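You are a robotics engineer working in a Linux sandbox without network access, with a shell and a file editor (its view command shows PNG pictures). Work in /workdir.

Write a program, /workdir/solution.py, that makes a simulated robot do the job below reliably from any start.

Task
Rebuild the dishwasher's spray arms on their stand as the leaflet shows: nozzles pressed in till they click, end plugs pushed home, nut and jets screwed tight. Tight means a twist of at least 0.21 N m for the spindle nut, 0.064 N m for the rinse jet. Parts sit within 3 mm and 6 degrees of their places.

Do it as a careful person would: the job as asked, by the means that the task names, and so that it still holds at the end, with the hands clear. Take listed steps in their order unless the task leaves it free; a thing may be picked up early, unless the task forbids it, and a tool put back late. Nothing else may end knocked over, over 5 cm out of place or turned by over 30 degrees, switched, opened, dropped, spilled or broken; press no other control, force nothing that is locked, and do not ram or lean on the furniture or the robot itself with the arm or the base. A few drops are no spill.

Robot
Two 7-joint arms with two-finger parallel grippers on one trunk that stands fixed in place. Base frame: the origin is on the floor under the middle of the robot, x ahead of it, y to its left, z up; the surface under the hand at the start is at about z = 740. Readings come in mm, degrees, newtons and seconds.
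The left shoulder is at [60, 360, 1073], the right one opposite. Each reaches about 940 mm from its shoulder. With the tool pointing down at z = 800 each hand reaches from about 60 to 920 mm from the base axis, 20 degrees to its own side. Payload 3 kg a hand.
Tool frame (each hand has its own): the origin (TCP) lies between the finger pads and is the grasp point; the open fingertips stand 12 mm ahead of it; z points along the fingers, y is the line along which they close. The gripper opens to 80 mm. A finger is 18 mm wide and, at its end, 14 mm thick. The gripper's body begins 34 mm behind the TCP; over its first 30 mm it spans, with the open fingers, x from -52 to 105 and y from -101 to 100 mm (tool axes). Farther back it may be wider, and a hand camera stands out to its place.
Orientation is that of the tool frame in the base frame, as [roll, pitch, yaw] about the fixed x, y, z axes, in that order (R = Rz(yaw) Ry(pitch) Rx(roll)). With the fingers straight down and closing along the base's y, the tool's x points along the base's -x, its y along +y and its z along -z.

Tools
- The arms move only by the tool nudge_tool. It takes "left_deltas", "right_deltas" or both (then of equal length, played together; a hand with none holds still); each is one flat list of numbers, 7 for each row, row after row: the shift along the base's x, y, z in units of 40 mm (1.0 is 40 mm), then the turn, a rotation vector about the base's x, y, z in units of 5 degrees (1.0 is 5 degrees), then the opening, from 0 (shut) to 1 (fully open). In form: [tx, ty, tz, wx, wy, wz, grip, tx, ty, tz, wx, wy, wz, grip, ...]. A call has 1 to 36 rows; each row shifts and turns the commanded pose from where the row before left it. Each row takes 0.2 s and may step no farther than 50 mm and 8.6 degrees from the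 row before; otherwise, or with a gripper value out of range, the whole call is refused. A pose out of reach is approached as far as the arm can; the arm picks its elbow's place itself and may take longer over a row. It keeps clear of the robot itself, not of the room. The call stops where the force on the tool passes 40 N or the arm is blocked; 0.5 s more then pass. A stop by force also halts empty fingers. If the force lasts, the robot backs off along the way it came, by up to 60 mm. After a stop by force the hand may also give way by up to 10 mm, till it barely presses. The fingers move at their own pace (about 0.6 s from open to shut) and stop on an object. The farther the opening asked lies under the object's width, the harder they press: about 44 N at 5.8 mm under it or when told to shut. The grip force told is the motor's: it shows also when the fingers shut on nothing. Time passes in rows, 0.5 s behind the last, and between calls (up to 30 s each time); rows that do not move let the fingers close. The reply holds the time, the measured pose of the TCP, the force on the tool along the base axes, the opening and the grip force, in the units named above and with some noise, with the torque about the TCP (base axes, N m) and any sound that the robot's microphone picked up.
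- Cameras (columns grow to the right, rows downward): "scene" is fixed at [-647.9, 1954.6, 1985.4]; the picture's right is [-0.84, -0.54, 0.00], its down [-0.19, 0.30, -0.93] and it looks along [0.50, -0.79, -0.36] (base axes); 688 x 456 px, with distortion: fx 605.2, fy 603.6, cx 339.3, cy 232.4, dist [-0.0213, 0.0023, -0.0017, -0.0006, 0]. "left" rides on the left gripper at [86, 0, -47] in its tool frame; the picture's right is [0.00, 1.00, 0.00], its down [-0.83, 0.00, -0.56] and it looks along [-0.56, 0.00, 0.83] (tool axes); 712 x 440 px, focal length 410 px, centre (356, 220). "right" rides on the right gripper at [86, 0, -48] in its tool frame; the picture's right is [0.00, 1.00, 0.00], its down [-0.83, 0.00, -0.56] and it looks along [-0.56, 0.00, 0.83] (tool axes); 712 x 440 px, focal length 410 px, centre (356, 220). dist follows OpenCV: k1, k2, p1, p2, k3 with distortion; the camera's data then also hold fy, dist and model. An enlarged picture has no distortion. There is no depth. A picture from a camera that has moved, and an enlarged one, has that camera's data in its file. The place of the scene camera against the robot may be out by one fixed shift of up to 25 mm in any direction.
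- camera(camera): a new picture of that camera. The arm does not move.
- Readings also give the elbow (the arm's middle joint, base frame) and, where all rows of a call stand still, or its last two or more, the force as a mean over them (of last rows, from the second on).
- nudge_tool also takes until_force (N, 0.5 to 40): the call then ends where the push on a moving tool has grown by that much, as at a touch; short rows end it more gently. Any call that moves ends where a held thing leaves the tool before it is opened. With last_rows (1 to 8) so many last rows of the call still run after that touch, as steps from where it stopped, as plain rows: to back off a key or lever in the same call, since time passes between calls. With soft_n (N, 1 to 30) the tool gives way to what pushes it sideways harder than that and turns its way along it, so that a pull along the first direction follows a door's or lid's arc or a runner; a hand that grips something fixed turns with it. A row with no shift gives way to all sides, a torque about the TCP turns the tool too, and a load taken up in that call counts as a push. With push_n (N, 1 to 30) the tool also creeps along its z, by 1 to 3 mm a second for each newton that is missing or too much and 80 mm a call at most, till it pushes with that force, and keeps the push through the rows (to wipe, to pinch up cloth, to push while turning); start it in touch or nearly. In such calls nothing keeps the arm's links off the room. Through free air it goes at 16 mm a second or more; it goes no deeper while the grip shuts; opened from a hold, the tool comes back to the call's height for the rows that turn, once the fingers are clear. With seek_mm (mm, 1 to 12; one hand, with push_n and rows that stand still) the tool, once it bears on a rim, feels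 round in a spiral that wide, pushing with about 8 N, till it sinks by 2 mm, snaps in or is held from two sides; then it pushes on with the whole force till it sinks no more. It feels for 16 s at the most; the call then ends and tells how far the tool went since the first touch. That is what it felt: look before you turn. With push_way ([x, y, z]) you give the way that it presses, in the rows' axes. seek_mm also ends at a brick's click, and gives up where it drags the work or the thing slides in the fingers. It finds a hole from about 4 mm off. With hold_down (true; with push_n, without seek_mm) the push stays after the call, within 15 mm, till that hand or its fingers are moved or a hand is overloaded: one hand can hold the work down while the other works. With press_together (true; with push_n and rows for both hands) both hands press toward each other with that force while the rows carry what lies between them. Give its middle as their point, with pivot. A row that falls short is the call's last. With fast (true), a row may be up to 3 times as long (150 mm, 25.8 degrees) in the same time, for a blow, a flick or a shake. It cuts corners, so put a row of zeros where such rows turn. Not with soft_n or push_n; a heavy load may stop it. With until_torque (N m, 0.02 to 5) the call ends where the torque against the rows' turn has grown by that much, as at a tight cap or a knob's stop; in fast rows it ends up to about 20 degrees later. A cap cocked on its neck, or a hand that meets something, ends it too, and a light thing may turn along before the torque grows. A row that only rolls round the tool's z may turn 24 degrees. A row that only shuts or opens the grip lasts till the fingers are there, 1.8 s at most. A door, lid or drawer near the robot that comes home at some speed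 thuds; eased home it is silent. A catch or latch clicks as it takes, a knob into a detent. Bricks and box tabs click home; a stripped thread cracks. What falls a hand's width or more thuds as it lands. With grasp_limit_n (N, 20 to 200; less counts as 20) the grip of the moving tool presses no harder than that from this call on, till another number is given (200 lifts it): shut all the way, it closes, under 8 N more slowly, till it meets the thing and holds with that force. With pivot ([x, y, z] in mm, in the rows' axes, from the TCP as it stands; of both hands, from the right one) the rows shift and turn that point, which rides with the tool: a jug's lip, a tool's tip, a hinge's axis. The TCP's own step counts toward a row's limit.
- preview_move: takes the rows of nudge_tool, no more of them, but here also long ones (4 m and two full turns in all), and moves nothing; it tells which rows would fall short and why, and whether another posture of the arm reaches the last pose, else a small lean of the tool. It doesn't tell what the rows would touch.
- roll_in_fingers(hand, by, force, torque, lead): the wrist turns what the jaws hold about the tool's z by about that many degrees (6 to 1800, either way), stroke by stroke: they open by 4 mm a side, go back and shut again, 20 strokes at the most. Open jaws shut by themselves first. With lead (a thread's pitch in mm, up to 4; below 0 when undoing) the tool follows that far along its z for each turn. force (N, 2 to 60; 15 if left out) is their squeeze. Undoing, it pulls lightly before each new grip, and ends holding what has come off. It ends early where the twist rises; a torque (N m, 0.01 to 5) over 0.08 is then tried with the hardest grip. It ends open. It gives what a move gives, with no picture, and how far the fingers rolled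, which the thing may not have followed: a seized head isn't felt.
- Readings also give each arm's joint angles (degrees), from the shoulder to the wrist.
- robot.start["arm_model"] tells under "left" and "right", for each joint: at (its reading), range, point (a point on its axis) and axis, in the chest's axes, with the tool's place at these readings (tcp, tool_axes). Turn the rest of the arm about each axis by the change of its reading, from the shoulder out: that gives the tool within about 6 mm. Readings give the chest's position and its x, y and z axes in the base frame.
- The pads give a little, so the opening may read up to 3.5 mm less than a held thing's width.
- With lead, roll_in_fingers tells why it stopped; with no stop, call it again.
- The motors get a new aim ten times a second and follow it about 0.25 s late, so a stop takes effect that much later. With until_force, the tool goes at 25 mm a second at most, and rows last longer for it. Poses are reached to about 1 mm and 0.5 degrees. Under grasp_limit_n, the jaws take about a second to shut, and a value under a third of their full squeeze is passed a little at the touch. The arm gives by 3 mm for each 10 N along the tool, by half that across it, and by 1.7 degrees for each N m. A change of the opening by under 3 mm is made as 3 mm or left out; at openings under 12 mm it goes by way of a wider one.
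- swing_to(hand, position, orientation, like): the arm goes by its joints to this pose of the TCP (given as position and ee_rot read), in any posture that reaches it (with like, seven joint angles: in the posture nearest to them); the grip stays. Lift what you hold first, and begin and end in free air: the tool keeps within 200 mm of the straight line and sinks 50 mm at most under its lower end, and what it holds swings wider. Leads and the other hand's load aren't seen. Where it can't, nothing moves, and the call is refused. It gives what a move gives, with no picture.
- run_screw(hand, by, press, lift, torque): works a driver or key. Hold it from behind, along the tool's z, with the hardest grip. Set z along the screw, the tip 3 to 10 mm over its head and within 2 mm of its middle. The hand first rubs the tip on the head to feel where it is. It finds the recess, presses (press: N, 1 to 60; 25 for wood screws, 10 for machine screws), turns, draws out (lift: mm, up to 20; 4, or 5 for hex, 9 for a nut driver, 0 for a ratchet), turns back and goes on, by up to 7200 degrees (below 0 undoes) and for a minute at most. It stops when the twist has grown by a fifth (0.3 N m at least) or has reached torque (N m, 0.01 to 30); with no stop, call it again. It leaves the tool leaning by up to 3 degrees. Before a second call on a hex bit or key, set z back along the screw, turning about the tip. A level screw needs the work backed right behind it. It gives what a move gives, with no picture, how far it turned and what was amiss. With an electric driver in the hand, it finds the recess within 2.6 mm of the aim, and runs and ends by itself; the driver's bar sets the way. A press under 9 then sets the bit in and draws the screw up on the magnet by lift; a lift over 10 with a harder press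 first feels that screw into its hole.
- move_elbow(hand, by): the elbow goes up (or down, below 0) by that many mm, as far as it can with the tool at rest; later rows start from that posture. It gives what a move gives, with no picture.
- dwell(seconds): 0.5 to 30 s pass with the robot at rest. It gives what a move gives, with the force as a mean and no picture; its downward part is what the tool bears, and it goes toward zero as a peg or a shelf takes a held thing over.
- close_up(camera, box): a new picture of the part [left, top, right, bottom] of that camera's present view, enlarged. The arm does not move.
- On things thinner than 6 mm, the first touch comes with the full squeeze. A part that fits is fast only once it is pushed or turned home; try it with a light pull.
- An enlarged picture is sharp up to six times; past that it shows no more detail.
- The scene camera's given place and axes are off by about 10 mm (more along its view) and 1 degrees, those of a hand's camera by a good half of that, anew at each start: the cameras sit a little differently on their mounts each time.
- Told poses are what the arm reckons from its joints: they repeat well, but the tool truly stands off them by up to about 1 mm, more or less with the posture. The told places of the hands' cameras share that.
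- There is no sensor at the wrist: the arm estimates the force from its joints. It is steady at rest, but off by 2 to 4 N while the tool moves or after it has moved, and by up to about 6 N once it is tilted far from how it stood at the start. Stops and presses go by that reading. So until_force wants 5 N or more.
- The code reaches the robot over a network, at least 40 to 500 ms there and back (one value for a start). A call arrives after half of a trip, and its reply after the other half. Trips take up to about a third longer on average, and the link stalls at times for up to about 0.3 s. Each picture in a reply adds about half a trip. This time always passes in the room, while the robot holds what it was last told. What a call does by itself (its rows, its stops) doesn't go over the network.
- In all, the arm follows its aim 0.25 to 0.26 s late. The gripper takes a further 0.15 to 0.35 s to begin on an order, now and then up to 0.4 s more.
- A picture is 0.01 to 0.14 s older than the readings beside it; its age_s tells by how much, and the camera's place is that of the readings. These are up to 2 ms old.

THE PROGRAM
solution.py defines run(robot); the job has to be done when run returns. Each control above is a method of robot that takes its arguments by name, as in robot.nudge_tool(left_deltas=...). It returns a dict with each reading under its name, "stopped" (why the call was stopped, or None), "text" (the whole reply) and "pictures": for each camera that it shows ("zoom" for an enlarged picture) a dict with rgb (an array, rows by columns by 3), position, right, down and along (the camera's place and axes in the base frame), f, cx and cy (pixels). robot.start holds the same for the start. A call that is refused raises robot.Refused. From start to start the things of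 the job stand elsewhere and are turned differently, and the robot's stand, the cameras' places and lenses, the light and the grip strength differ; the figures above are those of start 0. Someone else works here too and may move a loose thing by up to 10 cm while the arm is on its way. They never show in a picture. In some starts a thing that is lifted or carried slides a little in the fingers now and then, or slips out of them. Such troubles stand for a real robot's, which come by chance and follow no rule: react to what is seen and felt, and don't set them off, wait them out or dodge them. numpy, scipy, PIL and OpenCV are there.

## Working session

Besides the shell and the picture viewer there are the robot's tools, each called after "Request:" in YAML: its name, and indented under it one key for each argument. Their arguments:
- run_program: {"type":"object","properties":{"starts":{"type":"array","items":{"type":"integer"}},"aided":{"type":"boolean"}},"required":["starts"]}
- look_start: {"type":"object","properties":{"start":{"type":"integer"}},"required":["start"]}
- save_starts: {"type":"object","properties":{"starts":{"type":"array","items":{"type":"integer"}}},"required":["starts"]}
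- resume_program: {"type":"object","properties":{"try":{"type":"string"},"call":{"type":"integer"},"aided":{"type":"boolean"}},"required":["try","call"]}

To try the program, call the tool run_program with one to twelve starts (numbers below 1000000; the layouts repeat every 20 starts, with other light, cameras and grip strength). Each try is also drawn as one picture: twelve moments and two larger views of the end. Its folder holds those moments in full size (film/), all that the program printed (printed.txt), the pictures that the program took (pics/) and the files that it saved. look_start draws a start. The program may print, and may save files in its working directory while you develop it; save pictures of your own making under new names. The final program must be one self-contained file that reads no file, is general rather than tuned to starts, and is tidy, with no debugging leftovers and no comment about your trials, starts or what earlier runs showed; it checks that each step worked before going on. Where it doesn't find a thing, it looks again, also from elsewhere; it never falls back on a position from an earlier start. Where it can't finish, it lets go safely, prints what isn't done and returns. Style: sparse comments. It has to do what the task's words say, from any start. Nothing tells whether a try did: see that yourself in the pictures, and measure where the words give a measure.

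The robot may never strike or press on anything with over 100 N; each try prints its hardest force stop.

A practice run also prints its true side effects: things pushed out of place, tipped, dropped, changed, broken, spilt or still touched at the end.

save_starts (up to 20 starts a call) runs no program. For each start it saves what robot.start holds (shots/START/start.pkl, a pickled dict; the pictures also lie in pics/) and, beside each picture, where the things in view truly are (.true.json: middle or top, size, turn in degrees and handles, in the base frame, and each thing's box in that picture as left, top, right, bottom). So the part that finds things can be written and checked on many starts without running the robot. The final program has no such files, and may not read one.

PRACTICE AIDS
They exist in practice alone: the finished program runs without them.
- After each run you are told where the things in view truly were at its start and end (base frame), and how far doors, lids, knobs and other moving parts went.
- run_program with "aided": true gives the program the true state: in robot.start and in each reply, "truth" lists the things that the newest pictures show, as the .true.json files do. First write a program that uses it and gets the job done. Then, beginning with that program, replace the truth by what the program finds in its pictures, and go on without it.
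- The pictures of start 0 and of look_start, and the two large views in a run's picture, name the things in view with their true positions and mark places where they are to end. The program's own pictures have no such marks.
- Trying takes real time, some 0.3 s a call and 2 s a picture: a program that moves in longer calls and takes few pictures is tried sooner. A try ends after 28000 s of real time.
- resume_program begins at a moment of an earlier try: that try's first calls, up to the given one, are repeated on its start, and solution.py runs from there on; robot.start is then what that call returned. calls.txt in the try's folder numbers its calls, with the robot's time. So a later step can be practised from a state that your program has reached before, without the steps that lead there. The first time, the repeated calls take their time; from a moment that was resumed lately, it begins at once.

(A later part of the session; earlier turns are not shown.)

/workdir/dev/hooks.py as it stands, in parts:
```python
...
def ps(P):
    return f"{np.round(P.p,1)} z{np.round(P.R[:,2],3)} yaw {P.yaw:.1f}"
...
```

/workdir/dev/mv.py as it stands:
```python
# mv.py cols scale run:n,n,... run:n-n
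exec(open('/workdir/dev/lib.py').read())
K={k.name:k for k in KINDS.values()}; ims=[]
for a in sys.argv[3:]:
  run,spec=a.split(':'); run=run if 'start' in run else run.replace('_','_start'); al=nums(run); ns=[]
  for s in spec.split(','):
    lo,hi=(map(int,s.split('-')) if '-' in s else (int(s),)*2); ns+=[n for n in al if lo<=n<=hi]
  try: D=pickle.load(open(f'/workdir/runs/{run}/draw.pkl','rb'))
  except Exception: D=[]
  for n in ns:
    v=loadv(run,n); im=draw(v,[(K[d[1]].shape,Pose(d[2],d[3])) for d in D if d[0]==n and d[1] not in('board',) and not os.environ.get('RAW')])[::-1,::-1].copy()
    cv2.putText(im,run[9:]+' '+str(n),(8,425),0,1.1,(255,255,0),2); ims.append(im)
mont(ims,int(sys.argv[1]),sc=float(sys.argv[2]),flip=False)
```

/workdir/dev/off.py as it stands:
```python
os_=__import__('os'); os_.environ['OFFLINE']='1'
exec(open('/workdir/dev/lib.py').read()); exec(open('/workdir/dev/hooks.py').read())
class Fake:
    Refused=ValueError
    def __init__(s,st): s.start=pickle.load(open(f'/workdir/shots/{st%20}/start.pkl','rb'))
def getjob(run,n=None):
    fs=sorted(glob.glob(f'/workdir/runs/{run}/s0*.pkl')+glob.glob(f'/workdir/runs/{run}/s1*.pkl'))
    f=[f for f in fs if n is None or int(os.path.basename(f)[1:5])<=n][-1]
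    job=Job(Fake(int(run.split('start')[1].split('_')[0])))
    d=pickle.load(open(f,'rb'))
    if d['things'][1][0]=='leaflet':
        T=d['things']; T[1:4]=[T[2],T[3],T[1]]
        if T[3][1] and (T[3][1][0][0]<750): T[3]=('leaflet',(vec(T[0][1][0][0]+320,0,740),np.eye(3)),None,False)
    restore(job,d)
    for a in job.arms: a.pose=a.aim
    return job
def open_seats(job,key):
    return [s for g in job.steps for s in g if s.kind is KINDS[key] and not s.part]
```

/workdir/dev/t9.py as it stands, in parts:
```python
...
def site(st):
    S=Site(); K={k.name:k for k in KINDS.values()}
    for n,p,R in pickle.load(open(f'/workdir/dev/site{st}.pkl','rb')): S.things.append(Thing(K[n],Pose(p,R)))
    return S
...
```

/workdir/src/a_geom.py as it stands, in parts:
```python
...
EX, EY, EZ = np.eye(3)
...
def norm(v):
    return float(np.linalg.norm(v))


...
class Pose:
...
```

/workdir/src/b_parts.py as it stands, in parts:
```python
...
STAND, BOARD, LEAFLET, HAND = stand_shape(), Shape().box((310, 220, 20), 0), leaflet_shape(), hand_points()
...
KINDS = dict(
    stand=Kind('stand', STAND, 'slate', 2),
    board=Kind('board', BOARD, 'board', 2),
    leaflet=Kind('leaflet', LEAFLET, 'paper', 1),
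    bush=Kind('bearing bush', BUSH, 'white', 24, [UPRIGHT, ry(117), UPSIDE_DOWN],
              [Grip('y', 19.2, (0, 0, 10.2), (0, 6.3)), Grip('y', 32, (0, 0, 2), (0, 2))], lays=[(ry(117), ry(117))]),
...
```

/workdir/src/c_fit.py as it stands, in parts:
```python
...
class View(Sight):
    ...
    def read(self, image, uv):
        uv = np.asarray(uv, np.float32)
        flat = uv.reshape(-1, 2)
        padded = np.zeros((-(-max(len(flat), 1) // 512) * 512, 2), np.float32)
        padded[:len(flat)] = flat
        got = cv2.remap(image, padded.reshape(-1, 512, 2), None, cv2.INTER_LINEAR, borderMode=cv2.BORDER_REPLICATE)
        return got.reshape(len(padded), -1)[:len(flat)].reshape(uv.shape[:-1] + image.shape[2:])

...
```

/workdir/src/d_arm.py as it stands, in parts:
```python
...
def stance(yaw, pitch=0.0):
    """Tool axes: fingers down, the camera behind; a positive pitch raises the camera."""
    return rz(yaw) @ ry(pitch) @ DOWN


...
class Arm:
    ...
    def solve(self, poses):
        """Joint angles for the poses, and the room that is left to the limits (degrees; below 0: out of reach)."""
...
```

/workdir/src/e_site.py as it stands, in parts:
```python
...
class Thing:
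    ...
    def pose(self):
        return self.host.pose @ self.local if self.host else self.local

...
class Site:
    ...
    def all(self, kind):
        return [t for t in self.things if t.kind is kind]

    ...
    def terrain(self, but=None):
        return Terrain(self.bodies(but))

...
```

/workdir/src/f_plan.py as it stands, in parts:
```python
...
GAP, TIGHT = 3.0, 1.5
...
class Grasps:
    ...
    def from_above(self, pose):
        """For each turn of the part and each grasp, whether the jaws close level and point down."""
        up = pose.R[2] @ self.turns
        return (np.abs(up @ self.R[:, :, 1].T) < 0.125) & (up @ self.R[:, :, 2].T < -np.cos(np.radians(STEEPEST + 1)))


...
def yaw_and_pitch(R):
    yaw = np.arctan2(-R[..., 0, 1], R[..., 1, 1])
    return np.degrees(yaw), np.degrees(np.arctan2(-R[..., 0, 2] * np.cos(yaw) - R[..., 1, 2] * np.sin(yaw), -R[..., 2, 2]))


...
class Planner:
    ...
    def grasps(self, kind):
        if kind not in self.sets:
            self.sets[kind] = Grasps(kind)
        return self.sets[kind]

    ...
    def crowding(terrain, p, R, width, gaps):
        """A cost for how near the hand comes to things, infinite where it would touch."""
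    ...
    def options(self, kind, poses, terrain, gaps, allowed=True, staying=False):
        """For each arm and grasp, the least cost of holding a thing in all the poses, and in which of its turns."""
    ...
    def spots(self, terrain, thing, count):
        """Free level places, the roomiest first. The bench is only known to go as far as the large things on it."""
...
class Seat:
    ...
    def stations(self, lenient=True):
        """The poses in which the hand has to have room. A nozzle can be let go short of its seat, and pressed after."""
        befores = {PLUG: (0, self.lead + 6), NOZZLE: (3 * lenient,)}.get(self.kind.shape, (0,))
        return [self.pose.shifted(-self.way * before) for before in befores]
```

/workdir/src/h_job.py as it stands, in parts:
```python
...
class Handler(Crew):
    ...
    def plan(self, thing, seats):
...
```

```bash
cd /workdir; cat > /tmp/d27.py <<'E'
exec(open('/workdir/dev/off.py').read())
job=getjob('027_start27',451)
P=job.planner; kind=KINDS['plug']; thing=[t for t in job.site.all(kind) if not t.host][0]; seats=open_seats(job,'plug')
print(ps(thing.pose), [ps(s.pose) for s in seats], [ (t.name,ps(t.pose)) for t in job.site.things if t.shape in (LEAFLET,BOARD)])
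full,clear=job.site.terrain(),job.site.terrain(but=thing)
g=P.grasps(kind)
picks=P.options(kind,[thing.pose],full,[3],staying=True)
for a in job.arms: print(a.side,'picks',np.isfinite(picks[a][0]).sum())
ends=P.options(kind,seats[0].stations(),clear,[0,GAP])
for a in job.arms:
    ok=np.isfinite(ends[a][0]); print(a.side,'ends',ok.sum())
    for k in np.flatnonzero(ok)[np.argsort((ends[a][0]+g.cost)[ok])][:8]:
        R=seats[0].pose.R@kind.turns[ends[a][1][k]]@g.R[k]; print('  ',ends[a][0][k].round(1),g.cost[k].round(1),np.round(yaw_and_pitch(R)),g.p[k],g.width[k], np.isfinite(picks[a][0][k]))
print(P.spots(clear,thing,4))
try: pl=P.plan(thing,seats); print(pl.cost)
except Trouble as e: print(e)
E
python3 /tmp/d27.py; python3 dev/mv.py 3 0.7 027_27:441,452-454 >/dev/null; ls runs/027_start27 | head -5; ls runs/027_start27/*.png
```

```text
[722.9 260.1 759.9] z[0. 0. 1.] yaw 90.6 ['[ 737.  -130.1  783.1] z[-0.97  0.22 -0.  ] yaw -178.5'] [('board', '[ 615.2 -311.2  740.1] z[0. 0. 1.] yaw 2.1'), ('board', '[595.3 299.8 740.1] z[0. 0. 1.] yaw -0.0'), ('leaflet', '[917.3  90.2 740.2] z[0. 0. 1.] yaw 12.5')]
right picks 0
left picks 372
right ends 270
   0.0 0.4 [-13.  -0.] [3.25 0.   4.5 ] 36 False
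   0.0 0.4 [-13.  -0.] [-3.25 -0.    4.5 ] 36 False
   0.0 0.4 [-13.  -0.] [-4.55 -0.    4.5 ] 36 False
   0.0 0.4 [-13.  -0.] [4.55 0.   4.5 ] 36 False
   0.0 0.4 [-13.  -0.] [5.85 0.   4.5 ] 36 False
   0.0 0.4 [-13.  -0.] [-5.85 -0.    4.5 ] 36 False
   0.0 0.4 [-13.  -0.] [7.15 0.   4.5 ] 36 False
   0.0 0.4 [-13.  -0.] [-7.15 -0.    4.5 ] 36 False
left ends 18
   1.3 0.6 [-13. -15.] [-11.97  -0.     5.03] 36 False
   1.3 0.6 [-13. -15.] [11.97  0.    5.03] 36 False
   1.5 0.5 [167.  15.] [6.94 0.   3.68] 36 False
   1.5 0.5 [167.  15.] [-6.94  0.    3.68] 36 False
   1.5 0.5 [167.  15.] [-8.2   0.    4.02] 36 False
   1.5 0.5 [167.  15.] [8.2  0.   4.02] 36 False
   1.5 0.5 [167.  15.] [-9.46  0.    4.36] 36 False
   1.5 0.5 [167.  15.] [9.46 0.   4.36] 36 False
[array([715.,  50., 740.]), array([705.  , 235.  , 760.15]), array([605.,  75., 740.]), array([595.  , 240.  , 760.15])]
found no way to take the end plug
calls.txt
draw.pkl
film
film.png
log.txt
runs/027_start27/film.png
```

```bash
cd /workdir; cat >> /tmp/d27.py <<'E'
a=job.arms[1]
ok=np.flatnonzero(np.isfinite(picks[a][0]))
import collections
c=collections.Counter()
for k in ok:
    R=thing.pose.R@kind.turns[picks[a][1][k]]@g.R[k]; c[(tuple(np.round(yaw_and_pitch(R))),g.width[k])]+=1
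print(c)
for laid,rest in kind.lays:
    fa=g.from_above(laid).any(0); print('from above',fa.sum(), (fa&np.isfinite(picks[a][0])).sum())
for y in (90,-90):
  for p in (-45,-30,-15,0,15,30,45):
    T=Pose(thing.middle+5*EZ,stance(y,p)); q,r=a.solve([T]); 
    cr=P.crowding(full,T.p[None],T.R[None],np.array([36]),[3])
    print(y,p,r.round(),q.round(),cr)
print([(t.name,np.round(t.middle)) for t in job.site.things if t.present and norm(t.middle-thing.middle)<200])
E
python3 /tmp/d27.py | tail -20
```

```text
[array([715.,  50., 740.]), array([705.  , 235.  , 760.15]), array([605.,  75., 740.]), array([595.  , 240.  , 760.15])]
found no way to take the end plug
Counter({((np.float64(1.0), np.float64(-0.0)), np.int64(18)): 60, ((np.float64(1.0), np.float64(-7.0)), np.int64(18)): 56, ((np.float64(1.0), np.float64(7.0)), np.int64(18)): 56, ((np.float64(1.0), np.float64(-15.0)), np.int64(18)): 52, ((np.float64(1.0), np.float64(15.0)), np.int64(18)): 32, ((np.float64(1.0), np.float64(-23.0)), np.int64(18)): 24, ((np.float64(-179.0), np.float64(23.0)), np.int64(18)): 24, ((np.float64(-179.0), np.float64(22.0)), np.int64(18)): 24, ((np.float64(1.0), np.float64(-22.0)), np.int64(18)): 24, ((np.float64(-179.0), np.float64(15.0)), np.int64(18)): 20})
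from above 2700 372
from above 2700 0
90 -45 [-14.] [[ 24.  55.  -7.  81. -40.  67. 133.]] [inf]
90 -30 [-7.] [[ 19.  50.  -5.  88. -31.  55. 126.]] [inf]
90 -15 [3.] [[ 13.  46.  -2.  94. -19.  44. 116.]] [inf]
90 0 [19.] [[  6.  45.   3.  97.  -3.  38. 100.]] [inf]
90 15 [36.] [[-2. 45.  9. 98. 15. 37. 83.]] [inf]
90 30 [36.] [[-9. 47. 14. 97. 31. 41. 67.]] [inf]
90 45 [37.] [[-15.  51.  18.  94.  43.  49.  54.]] [inf]
-90 -45 [37.] [[ -15.   51.   18.   94.   43.   49. -126.]] [inf]
-90 -30 [36.] [[  -9.   47.   14.   97.   31.   41. -113.]] [inf]
-90 -15 [37.] [[ -2.  45.   9.  98.  15.  37. -97.]] [inf]
-90 0 [39.] [[  6.  45.   3.  97.  -3.  38. -80.]] [inf]
-90 15 [43.] [[ 13.  46.  -2.  94. -19.  45. -64.]] [inf]
-90 30 [48.] [[ 19.  50.  -5.  88. -31.  55. -54.]] [inf]
-90 45 [44.] [[ 24.  55.  -7.  81. -40.  67. -47.]] [inf]
[('board', array([595., 300., 750.])), ('end plug', array([723., 260., 775.]))]
```

View /workdir/runs/027_start27/film.png

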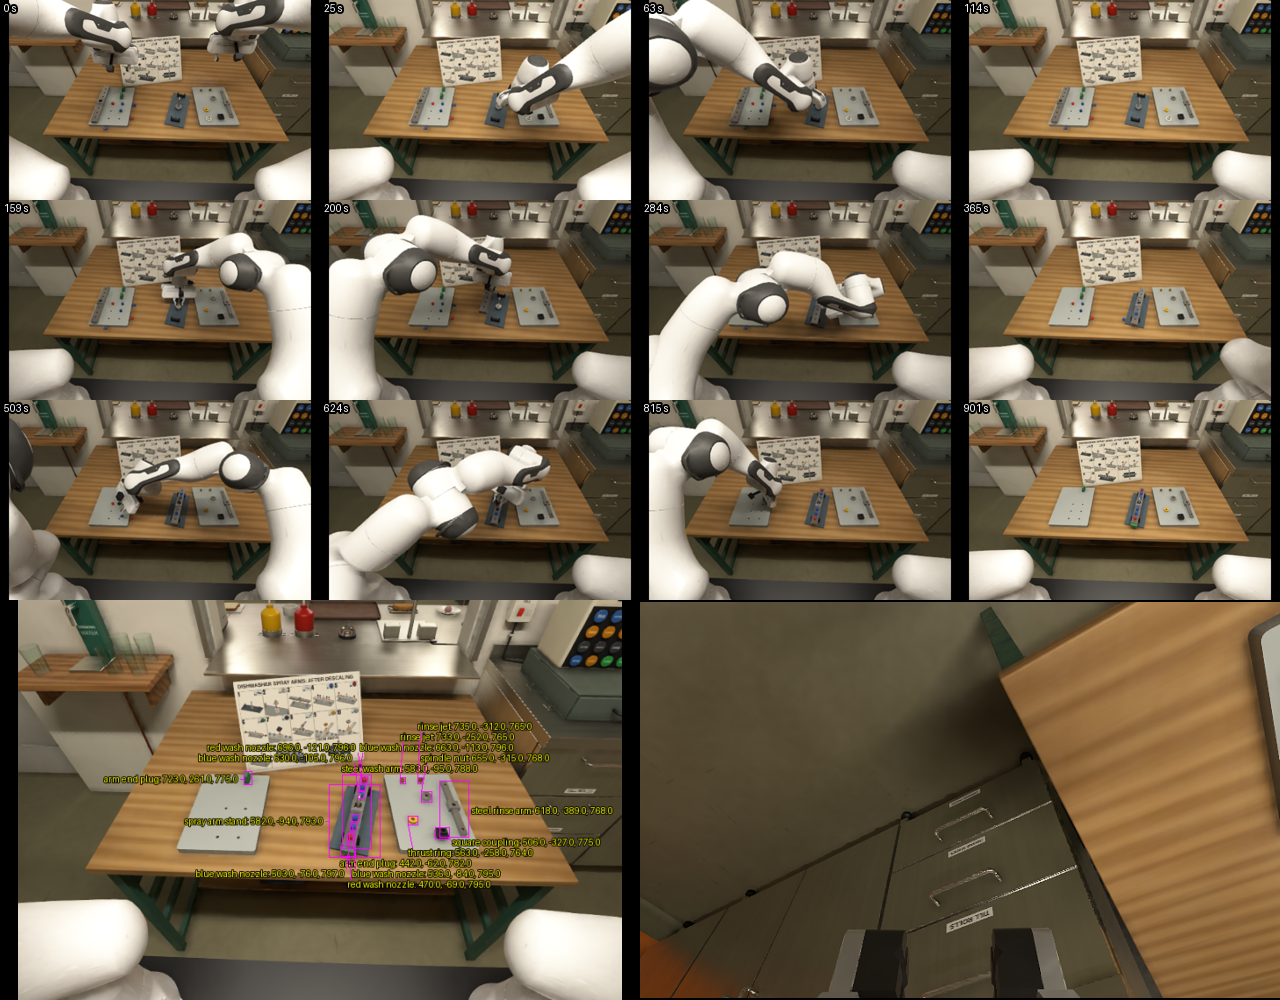

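```bash
cd /workdir; W=230 dev/lg 027_start30 405 | grep -v "hyp\|preview" | head -90
```

```text
[409 923s] grip blue nozzle 15.8 17.0 [-0.33 -0.5   0.57  0.02 -0.23  0.02]
[412 931s] sight 412 stand [-0.42 -0.63  0.01  0.    0.   -0.23] 0.64
[414 934s] load 414 blue nozzle [ 0.12 -0.18  0.15 -0.   -0.   -0.  ] 0.49 15.8
[415 934s] sight 415 stand [-0.2  -0.07  0.    0.    0.   -0.08] 0.66
[415 934s] sight 415 wash arm [1.31 0.88 0.05 0.   0.   0.3 ] 0.65
[416 934s] mouth 416 wash arm [-0.11 -0.06  0.02  0.    0.    0.  ] 0.82
[421 942s] over [-0.03  0.3  -0.18 -0.01  0.21 -0.03] [ 0.9 -0.4 -1.3]
[422 944s]   . nudge_tool {'left_deltas': 8, 'until_force': 8} [585.8, 137.2, 813.5] [-179.9, 45.2, 21.8] F[0.7, 2.5, 0.4] T[-0.14, 0.2, 0.31] w15.8 g26.6 q[15, 47, -1, 88, 26, 85, -156] stopped in row 8 (left hand): the force on 
[422 944s] advance 1 8 True 5.8 [0.7 2.5 0.4] False
[423 948s]   . nudge_tool {'left_deltas': 11, 'until_force': 24} [585.2, 137.0, 808.8] [-179.9, 45.2, 21.8] F[0.4, 1.1, 1.0] T[-0.01, 0.14, 0.2] w15.8 g27.4 q[15, 47, 0, 88, 25, 84, -156] stopped in row 11 (left hand): the force o
[423 948s] advance -9 24 True 1.1 [0.4 1.1 1. ] False
[427 952s] sight 427 wash arm [ 1.02  0.78 -0.02 -0.   -0.   -0.18] 0.6
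[428 952s] inspect 428 blue nozzle [-0.    0.05 -1.83  0.04 -0.1   0.  ] -1.8 0.31
[430 960s] sight 430 stand [ 0.33  0.59 -0.08  0.    0.    0.4 ] 0.77
[431 960s] sight 431 wash arm [-1.36 -0.46 -0.02 -0.   -0.   -0.2 ] 0.66
[432 960s] inspect 432 blue nozzle [-0.07  0.12 -1.56 -0.08 -0.06 -0.  ] -1.6 0.04
[434 966s] sight 434 stand [-0.08 -0.1  -0.01  0.    0.   -0.1 ] 0.75
[435 966s] sight 435 wash arm [ 0.24 -0.17 -0.01  0.    0.    0.07] 0.63
[436 966s] inspect 436 blue nozzle [-0.16 -0.11 -1.61  0.1  -0.11 -0.  ] -1.6 0.05
[438 974s] sight 438 stand [-0.03  0.26  0.08  0.    0.    0.03] 0.7
[439 974s] sight 439 wash arm [-0.17 -0.18  0.01 -0.   -0.   -0.04] 0.63
[440 974s] inspect 440 blue nozzle [-0.06  0.04 -1.52 -0.06 -0.03  0.  ] -1.5 0.03
[440 974s] TROUBLE the blue nozzle is not in its place
[444 982s] sight 444 board [-0.27  0.37  0.01  0.    0.   -0.01] 0.86
[444 982s] sight 444 thrust ring [ 0.48  0.29 -0.    0.    0.    0.  ] 0.75
[444 982s] sight 444 rinse jet [-1.16  0.91 -0.    0.    0.   -3.53] 0.58
[444 982s] sight 444 rinse jet [-0.69  1.43  0.01  0.    0.   -3.25] 0.47
[444 982s] sight 444 spindle nut [ 0.1   0.75 -0.    0.    0.    0.  ] 0.72
[444 982s] found blue nozzle [726.3  60.  748.5] z[-0.35 -0.94  0.  ] yaw -110.7 0.63
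[446 987s] sight 444 board [-0.08  0.03  0.02  0.    0.   -0.  ] 0.86
[446 987s] sight 444 blue nozzle [-0.07 -0.11 -0.01  0.    0.   -1.44] 0.71
[446 987s] sight 444 thrust ring [ 0.08 -0.06 -0.01  0.    0.    0.  ] 0.78
[446 987s] sight 444 rinse jet [ 0.07 -0.49 -0.01  0.    0.    2.91] 0.69
[446 987s] sight 444 rinse jet [ 0.08 -0.99 -0.    0.    0.    0.27] 0.63
[446 987s] sight 444 spindle nut [ 0.01  0.02 -0.    0.    0.    0.  ] 0.72
[448 995s] sight 444 board [0.04 0.   0.01 0.   0.   0.  ] 0.86
[448 995s] sight 444 blue nozzle [ 0.21 -0.39 -0.   -0.   -0.   -6.13] 0.72
[448 995s] sight 444 thrust ring [ 0.01  0.09 -0.    0.    0.    0.  ] 0.76
[448 995s] sight 444 rinse jet [-0.02  0.04 -0.    0.    0.   -0.39] 0.66
[448 995s] sight 444 rinse jet [-0.08  0.13 -0.    0.    0.    0.12] 0.59
[448 995s] sight 444 spindle nut [ 0.03 -0.29  0.    0.    0.    0.  ] 0.77
[472 1039s] sight 460 stand [ 0.72 -0.35 -0.07  0.    0.    0.17] 0.73
[472 1039s] sight 464 board [ 3.8   1.71  0.02  0.    0.   -0.55] 0.88
[472 1039s] sight 460 board [ 0.92 -1.57  0.03  0.    0.    0.08] 0.83
[472 1039s] sight 456 blue nozzle [-0.09 -0.7  -0.01 -0.   -0.    2.97] 0.68
[472 1039s] sight 464 red nozzle [3.68 1.91 0.   0.   0.   0.  ] 0.72
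[472 1039s] sight 464 red nozzle [ 0.43  0.22  0.    0.    0.   -0.11] 0.67
[472 1039s] sight 466 end plug [ 2.95  0.29 -0.01  0.    0.    0.27] 0.76
[472 1039s] sight 464 end plug [ 2.94  1.27 -0.01  0.    0.   -0.77] 0.75
[472 1039s] sight 452 thrust ring [ 1.03 -1.23 -0.04  0.    0.    0.  ] 0.76
[472 1039s] sight 454 rinse jet [ 0.99 -0.15  0.    0.    0.    3.53] 0.57
[472 1039s] sight 454 rinse jet [-0.44 -0.4   0.    0.    0.    3.3 ] 0.52
[472 1039s] sight 452 rinse arm [ 1.58 -1.39 -0.07  0.    0.    0.09] 0.71
[472 1039s] sight 452 square coupling [ 0.98 -1.66 -0.05  0.    0.    0.22] 0.72
[472 1039s] sight 454 spindle nut [ 0.82 -0.72 -0.    0.    0.    0.  ] 0.68
[472 1039s] found blue nozzle [513.3 308.7 748.5] z[ 0.15 -0.99  0.  ] yaw -81.3 0.71
[472 1039s] plan blue nozzle left 7.3 final [513.27 308.71 748.5 ] [-81.  45.] [580.16 134.88 792.01] [-158.  -45.] [-6.05  0.   15.08] 17.0 7.0
[476 1064s] sight 476 board [ 0.54 -0.29 -0.01  0.    0.    0.02] 0.72
[476 1064s] sight 476 blue nozzle [ 0.51 -0.11 -0.    0.    0.    1.21] 0.65
[477 1064s] sight 477 blue nozzle [-0.2   0.08  0.    0.    0.    0.57] 0.76
[481 1072s]   . nudge_tool {'left_deltas': 6, 'until_force': 9} [516.6, 293.1, 755.1] [-179.6, -45.4, 100.1] F[-0.1, 2.0, 2.1] T[-0.13, -0.04, 0.17] w30.8 g0.1 q[40, 37, -20, 124, -33, 52, -31]
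[486 1078s] grip blue nozzle 15.6 17.0 [-0.82 -0.45  0.36  0.04 -0.21  0.06]
[489 1086s] sight 489 stand [-0.94 -0.27  0.02  0.    0.   -0.44] 0.64
[491 1088s] load 491 blue nozzle [ 0.1   0.13  0.14 -0.   -0.   -0.  ] 0.75 15.6
[492 1088s] sight 492 stand [-0.07 -0.19  0.01  0.    0.   -0.01] 0.68
[492 1088s] sight 492 wash arm [0.99 0.94 0.06 0.   0.   0.25] 0.64
[493 1088s] mouth 493 wash arm [-0.14 -0.14  0.04  0.    0.    0.  ] 0.82
[498 1097s] over [ 0.24  0.59  0.42  0.51 -0.12  0.05] [ 0.   0.6 -0.6]
[499 1099s]   . nudge_tool {'left_deltas': 8, 'until_force': 8} [586.3, 137.8, 812.2] [-179.3, 44.7, 22.2] F[0.1, 0.4, -1.3] T[0.01, 0.24, 0.2] w15.6 g26.7 q[13, 47, 2, 89, 23, 84, -154] stopped in row 8 (left hand): the force on 
[499 1099s] advance 1 8 True 4.5 [ 0.1  0.4 -1.3] False
[500 1102s]   . nudge_tool {'left_deltas': 10, 'until_force': 24} [586.5, 137.9, 807.2] [-179.5, 44.7, 22.0] F[-0.8, 2.7, 17.4] T[0.08, 0.26, 0.25] w15.6 g27.1 q[13, 47, 2, 88, 23, 83, -154] heard: snap
[500 1102s] advance -9 24 False -0.5 [-0.8  2.7 17.4] True
[504 1106s] sight 504 wash arm [ 0.44  0.48 -0.07  0.    0.    0.1 ] 0.59
[505 1106s] inspect 505 blue nozzle [-0.21 -0.01  0.07 -0.03 -0.14 -0.  ] 0.1 0.67
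[505 1106s] TRUTH [('spray arm stand', [550.0, 97.0, 793.0], 52.0, 0), ('steel wash arm', [551.0, 98.0, 788.0], 52.0, 0), ('blue wash nozzle', [726.0, 56.0, 749.0], 152.0, 90), ('blue wash nozzle', [501.0, 33.0, 796.0], -37.0, 1),
[505 1106s] TROUBLE found no way to take the blue nozzle
[507 1122s] TROUBLE found no way to take the blue nozzle
[511 1140s] sight 511 thrust ring [-1.06  0.18 -0.    0.    0.    0.  ] 0.78
[511 1140s] sight 511 rinse jet [-0.7  -0.32 -0.    0.    0.   -7.  ] 0.54
[511 1140s] sight 511 rinse jet [ 0.68  0.14 -0.    0.    0.   -0.01] 0.49
[511 1140s] sight 511 spindle nut [-0.83 -0.31 -0.    0.    0.    0.  ] 0.76
[511 1140s] found blue nozzle [726.8  59.1 748.5] z[-0.51 -0.86  0.  ] yaw -120.4 0.71
[511 1140s] TROUBLE found no way to take the blue nozzle
[511 1140s] Traceback (most recent call last):
  File "solution.py", line 2133, in run
    for seats in job.steps: job.do_step(seats)
  File "solution.py", line 2029, in do_step
    self.fit_one([seat for seat in seats if not seat.part])
  File "solution.py", line 2008, in fit_one
    plan = self.approach(thing, seats)
```

```bash
cd /workdir; cat dev/nz.py; ls runs | tr '\n' ' '; python3 dev/nz.py $(ls runs | grep "^02[4-7]") 2>&1 | grep -v jet | cut -c1-200 | awk 'NR<400' > /tmp/nz.txt; wc -l /tmp/nz.txt; head -12 /tmp/nz.txt
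```

```text
import sys,re,glob,numpy as np
for run in sys.argv[1:]:
    L=open(f'/workdir/runs/{run}/log.txt',errors='ignore').read().split('\n'); cur=None; out=[]
    for l in L:
        m=re.match(r'\[(\d+) \d+s\] (.*)',l)
        if not m: continue
        n,t=int(m[1]),m[2]
        if t.startswith('plan '):
            g=re.findall(r'\[([^\]]*)\]',t); nm=t.split()[2]
            plan=(nm,t.split()[3][0],g[3].split()[1]) if nm in('nozzle','jet') and 'final' in t else None
        if t.startswith('mouth') and plan: mouth=n
        if t.startswith('over') and plan: cur=[f'{mouth} {plan[0][0]} {plan[1]} p{plan[2]:>5}']; out.append(cur)
        if t.startswith('advance') and cur is not None and plan: a=t.split(); cur.append(f"{a[4]}{'T' if a[3]=='True' else ''}{'c' if a[-1]=='True' else ''}")
        if t.startswith('inspect') and cur is not None and plan: cur.append('see '+' '.join(t.split(']')[1].split()[:2])); cur=None
    for c in out: print(run,*c)
002_start0 003_start0 004_start0 005_start0 005_start1 005_start2 005_start3 005_start4 005_start6 006_start0 006_start10 006_start13 006_start14 006_start16 006_start2 006_start3 006_start5 006_start7 006_start8 007_start0 007_start14 007_start3 007_start7 008_start14 009_start14 010_start14 011_start14 012_start14 013_start14 013_start3 014_start14 014_start3 015_start14 016_start14 017_start14 018_start14 019_start14 020_start14 021_start14 022_start14 023_start14 024_start14 025_start0 025_start1 025_start10 025_start2 025_start3 025_start4 025_start5 025_start6 025_start7 025_start8 026_start11 026_start12 026_start13 026_start14 026_start15 026_start16 026_start17 026_start18 026_start19 026_start3 026_start8 026_start9 027_start16 027_start18 027_start19 027_start20 027_start21 027_start22 027_start24 027_start27 027_start3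 027_start30 027_start5 027_start6 170 /tmp/nz.txt
024_start14 622 j r p   0. 1.7T see -0.0 0.79
024_start14 654 j r p   0. 2.8T see 0.2 0.85
025_start10 254 n l p -45. 6.0T 2.7T see 2.9 0.73
025_start3 140 n l p -45. 5.8T 2.1T see 2.0 0.73
025_start3 184 n l p  15. 5.7T -0.7Tc see -0.2 0.69
025_start3 218 n r p   0. 6.0T -1.2c see -0.3 0.75
025_start3 246 n l p   7. 4.7T -1.1c see -0.2 0.73
025_start3 431 n l p -38. 5.7T 3.5T see 4.4 0.32
025_start3 485 n r p   0. 5.5T -1.2c see -0.2 0.75
025_start4 173 n l p -45. 5.9T 3.4 see 4.1 0.46
025_start5 156 n l p -45. 6.0T 3.2 see 4.9 0.31
025_start6 121 n l p   8. 6.2T -0.4c see -0.4 0.75
```

```bash
cd /workdir; echo "no click:"; grep " n " /tmp/nz.txt | grep -v "c see\|c$" | grep "^02[67]"; echo; echo "with click, count by pitch"; grep " n " /tmp/nz.txt | grep "^02[67]" | grep "c see" | awk '{for(i=1;i<=NF;i++) if($i ~ /^p/){p=$i; if(p=="p")p=$(i+1); sub("p","",p); print (p<0?-p:p)+0}}' | sort -n | uniq -c; grep " j " /tmp/nz.txt | grep "^027"
```

```text
no click:
026_start11 212 n l p -45. 6.0T 3.7T see 3.8 0.72
026_start11 407 n l p -45. 6.3T 2.8T see 3.2 0.51
026_start12 288 n r p -45. 6.0T 2.2T see 2.5 0.67
027_start22 150 n l p -52. 6.8T 4.3T see 3.2 0.24
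027_start22 270 n l p  -7. 15.0T 14.8T 14.9T 15.0T 14.9T 14.2T 13.7T 3.7T see 2.0 0.18
027_start30 416 n l p -45. 5.8T 1.1T see -1.8 0.31

with click, count by pitch
     25 0
     21 7
     13 8
      1 15
      1 37
      1 38
     21 45
     20 52
     17 53
027_start16 710 j r p  -0. 3.0T see 0.1 0.84
027_start16 744 j r p  -0. 2.9T see 0.0 0.81
027_start18 659 j r p  -0. 3.3T see 0.6 0.86
027_start18 693 j r p  -0. 3.6T see 0.8 0.85
027_start20 645 j r p   0. 3.2T see 0.2 0.88
027_start20 679 j r p  -0. 3.2T see 0.4 0.85
027_start21 601 j r p  -0. 3.0T see 0.2 0.86
027_start21 632 j r p  -0. 3.0T see 0.3 0.86
027_start24 667 j r p   0. 2.8T see 1.1 0.7
027_start24 698 j r p   0. 3.3T see 0.5 0.84
027_start3 606 j r p   0. 2.8T see 0.2 0.85
027_start3 640 j r p   0. 3.0T see 0.4 0.82
027_start6 590 j r p   0. 3.2T see 0.1 0.83
027_start6 626 j r p   0. 3.1T see 0.1 0.76
```

```bash
cd /workdir; W=250 dev/lg 027_start18 405 | grep -v "hyp\|preview" | head -50; for r in $(ls runs | grep "^02[67]"); do grep -a -A12 "plan end plug.*final" runs/$r/log.txt >/dev/null; done
```

```text
[407 712s] grip end plug 34.9 36 [-0.04 -0.1   0.03 -0.17  0.1  -0.05]
[410 718s] sight 410 stand [ 2.41 -1.17  0.   -0.    0.   -0.56] 0.44
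[412 720s] load 412 end plug [-0.08  0.09 -0.11  0.    0.   -0.  ] 0.33 34.9
[413 720s] sight 413 stand [-0.49  0.09  0.04 -0.    0.    0.15] 0.41
[413 720s] sight 413 wash arm [-0.61 -0.82  0.07 -0.   -0.    0.39] 0.65
[414 720s] mouth 414 wash arm [-0.05  0.    0.05  0.    0.    0.  ] 0.8
[417 726s] over [ 0.04  0.13 -0.27 -0.09  0.29 -0.07] [-0.9  2.3  1.4]
[418 729s]   . nudge_tool {'left_deltas': 15, 'until_force': 6} [506.0, -190.6, 790.8] [-179.8, -7.9, 73.2] F[-0.1, -0.7, 0.4] T[0.0, -0.07, -0.08] w34.9 g42.5 q[35, 55, 23, 79, -31, 57, -38] stopped in row 12 (left hand): the force on the tool chang
[418 729s] advance 1 6 True 8.7 [-0.1 -0.7  0.4] False
[420 734s]   . nudge_tool {'left_deltas': 4, 'push_n': 9, 'push_way': [0.2857253100417637, 0.958307102260895, 0.002923175981730225], 'seek_mm': 3} [506.4, -184.8, 789.4] [-179.7, -7.2, 73.0] F[-0.5, -1.8, 1.0] T[0.01, -0.06, -0.01] w34.9 g43.0 q[34, 
[421 735s]   . nudge_tool {'left_deltas': 2, 'until_force': 6} [506.0, -184.4, 789.6] [-179.7, -7.1, 72.9] F[-0.9, -5.4, 0.0] T[0.03, 0.04, 0.02] w34.9 g42.9 q[34, 54, 24, 82, -31, 55, -39]
[421 735s] advance 1 6 False 2.9 [-0.9 -5.4  0. ] False
[422 738s]   . nudge_tool {'left_deltas': 13, 'until_force': 11} [508.1, -177.0, 790.0] [-179.7, -6.8, 72.8] F[-2.3, 0.5, -1.1] T[-0.17, -0.17, 0.15] w34.9 g42.8 q[33, 53, 24, 83, -31, 54, -39] stopped in row 13 (left hand): the force on the tool cha
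[422 738s] advance -10 11 True -4.8 [-2.3  0.5 -1.1] False
[426 742s] sight 426 wash arm [ 2.89  9.16  0.21 -0.    0.   -0.57] 0.7
[427 742s] inspect 427 end plug [-1.15 -5.72 -0.1  -0.61  0.42 -0.58] 5.8 0.63
[427 742s] TRUTH [('spray arm stand', [554.0, -24.0, 793.0], -107.0, 0), ('steel wash arm', [555.0, -24.0, 788.0], -107.0, 0), ('arm end plug', [511.0, -171.0, 781.0], -107.0, 170), ('arm end plug', [597.0, 115.0, 783.0], 73.0, 177)]
[431 756s] sight 431 stand [-0.69  8.09  0.07 -0.   -0.    0.53] 0.72
[432 756s] sight 432 wash arm [-0.76 -7.39 -0.06  0.   -0.    0.01] 0.72
[433 756s] inspect 433 end plug [-3.22 -9.45 -0.2  -0.02  0.05 -0.11] 10.0 0.43
[433 756s] plan end plug right 1.2 final [ 506.4  -185.11  782.53] [73.  7.] [ 509.26 -175.55  782.56] [73.  7.] [-3.87  0.    2.47] 36 7.0
[437 762s] sight 437 stand [-0.2  -0.03  0.05  0.   -0.   -0.07] 0.86
[437 762s] sight 437 wash arm [-0.08  0.06  0.04 -0.    0.   -0.01] 0.76
[440 768s]   . nudge_tool {'right_deltas': 6, 'until_force': 9} [506.4, -181.9, 786.4] [179.7, -7.3, -106.7] F[-0.1, 0.4, -1.0] T[-0.04, 0.07, 0.09] w49.9 g0.0 q[-48, 58, 67, 130, -76, 61, -2]
[445 774s] grip end plug 35.3 36 [-0.32 -0.54 -0.71  0.   -0.1   0.09]
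[446 776s]   . nudge_tool {'right_deltas': 8, 'until_force': 6} [507.0, -181.1, 786.1] [179.7, -7.3, -106.7] F[-0.6, -0.8, -0.5] T[-0.13, -0.08, 0.01] w35.3 g42.6 q[-47, 58, 67, 130, -76, 61, -2] stopped in row 5 (right hand): the force on the tool c
[446 776s] advance 1 6 True 7.8 [-0.6 -0.8 -0.5] False
[448 787s]   . nudge_tool {'right_deltas': 4, 'push_n': 9, 'push_way': [0.28770379962698667, 0.9577149778103707, 0.00292317598173022], 'seek_mm': 3} [505.1, -175.6, 792.8] [-179.9, -8.3, -106.6] F[-4.2, -8.4, -2.8] T[-0.41, 0.2, 0.12] w35.3 g43.0 q[-
[449 788s]   . nudge_tool {'right_deltas': 2, 'until_force': 6} [505.4, -175.1, 792.8] [-179.9, -8.4, -106.9] F[-3.9, -11.3, -1.9] T[-0.47, 0.2, 0.15] w35.3 g42.7 q[-46, 56, 67, 130, -74, 61, -1]
[449 788s] advance 1 6 False 2.5 [ -3.9 -11.3  -1.9] False
[450 791s]   . nudge_tool {'right_deltas': 13, 'until_force': 11} [509.4, -163.9, 792.2] [-179.9, -8.5, -106.9] F[-3.8, -13.5, -2.5] T[-0.45, 0.25, 0.14] w35.3 g42.2 q[-44, 56, 67, 128, -74, 62, -1]
[450 791s] advance -10 11 False -9.3 [ -3.8 -13.5  -2.5] False
[450 791s] TROUBLE the end plug did not go home
[455 802s]   . swing_to {'hand': 'right', 'position': [480.0, -380.0, 1050.0], 'orientation': [180, 0, 180], 'like': [-7.293979294794306, -20.636535485494267, 4.393537095866112, 143.71734531689867, 1.832100601446192, 56.87937358960781, -4.22259594579
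[457 805s] sight 457 stand [ 0.92  6.96  0.06 -0.    0.   -0.69] 0.44
[458 805s] sight 458 wash arm [ 0.84  5.22 -0.03 -0.   -0.    0.39] 0.72
[459 805s] inspect 459 end plug [-1.39 -3.7  -0.13  0.14  0.17 -0.24] 3.9 0.58
[459 805s] plan end plug right 1.1 final [ 508.56 -166.8   782.67] [73.  7.] [ 509.72 -163.03  782.68] [73.  7.] [-3.87  0.    2.47] 36 7.0
[463 812s] sight 463 stand [ 1.33  3.58  0.06  0.   -0.   -0.09] 0.84
[463 812s] sight 463 wash arm [-1.26 -3.73  0.02  0.    0.   -0.09] 0.75
[465 816s]   . nudge_tool {'right_deltas': 7, 'until_force': 9} [509.7, -164.2, 786.0] [179.9, -7.3, -107.4] F[-1.1, 0.4, 1.2] T[-0.11, 0.16, 0.13] w50.0 g0.1 q[2, 26, 20, 133, -29, 30, -26]
[470 823s] grip end plug 35.3 36 [ 0.5   0.57  0.17  0.03 -0.01  0.02]
[471 824s]   . nudge_tool {'right_deltas': 3, 'until_force': 6} [510.2, -162.4, 786.7] [179.8, -7.4, -107.4] F[-1.0, -3.5, 0.2] T[0.12, 0.0, 0.2] w35.3 g43.4 q[3, 26, 20, 133, -29, 30, -26]
[471 824s] advance 1 6 False 2.3 [-1.  -3.5  0.2] False
[472 827s]   . nudge_tool {'right_deltas': 13, 'until_force': 11} [510.9, -160.5, 787.0] [179.8, -8.0, -107.5] F[-0.1, -2.2, 1.1] T[-0.21, 0.07, 0.03] w35.3 g42.6 q[3, 26, 20, 132, -29, 31, -25] stopped in row 9 (right hand): the force on the tool ch
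[472 827s] advance -10 11 True 0.3 [-0.1 -2.2  1.1] False
[476 830s] sight 476 wash arm [ 0.03  0.26  0.06  0.   -0.   -0.07] 0.86
[477 830s] inspect 477 end plug [ 0.34 -0.57 -0.29 -0.61  0.46 -0.11] 0.4 0.58
[477 830s] TRUTH [('spray arm stand', [556.0, -13.0, 793.0], -107.0, 0), ('steel wash arm', [557.0, -11.0, 788.0], -107.0, 0), ('arm end plug', [514.0, -149.0, 783.0], -107.0, 177), ('arm end plug', [600.0, 128.0, 783.0], 72.0, 176)]
[479 835s] sight 479 stand [ 0.11  0.04 -0.07 -0.    0.    0.12] 0.79
```

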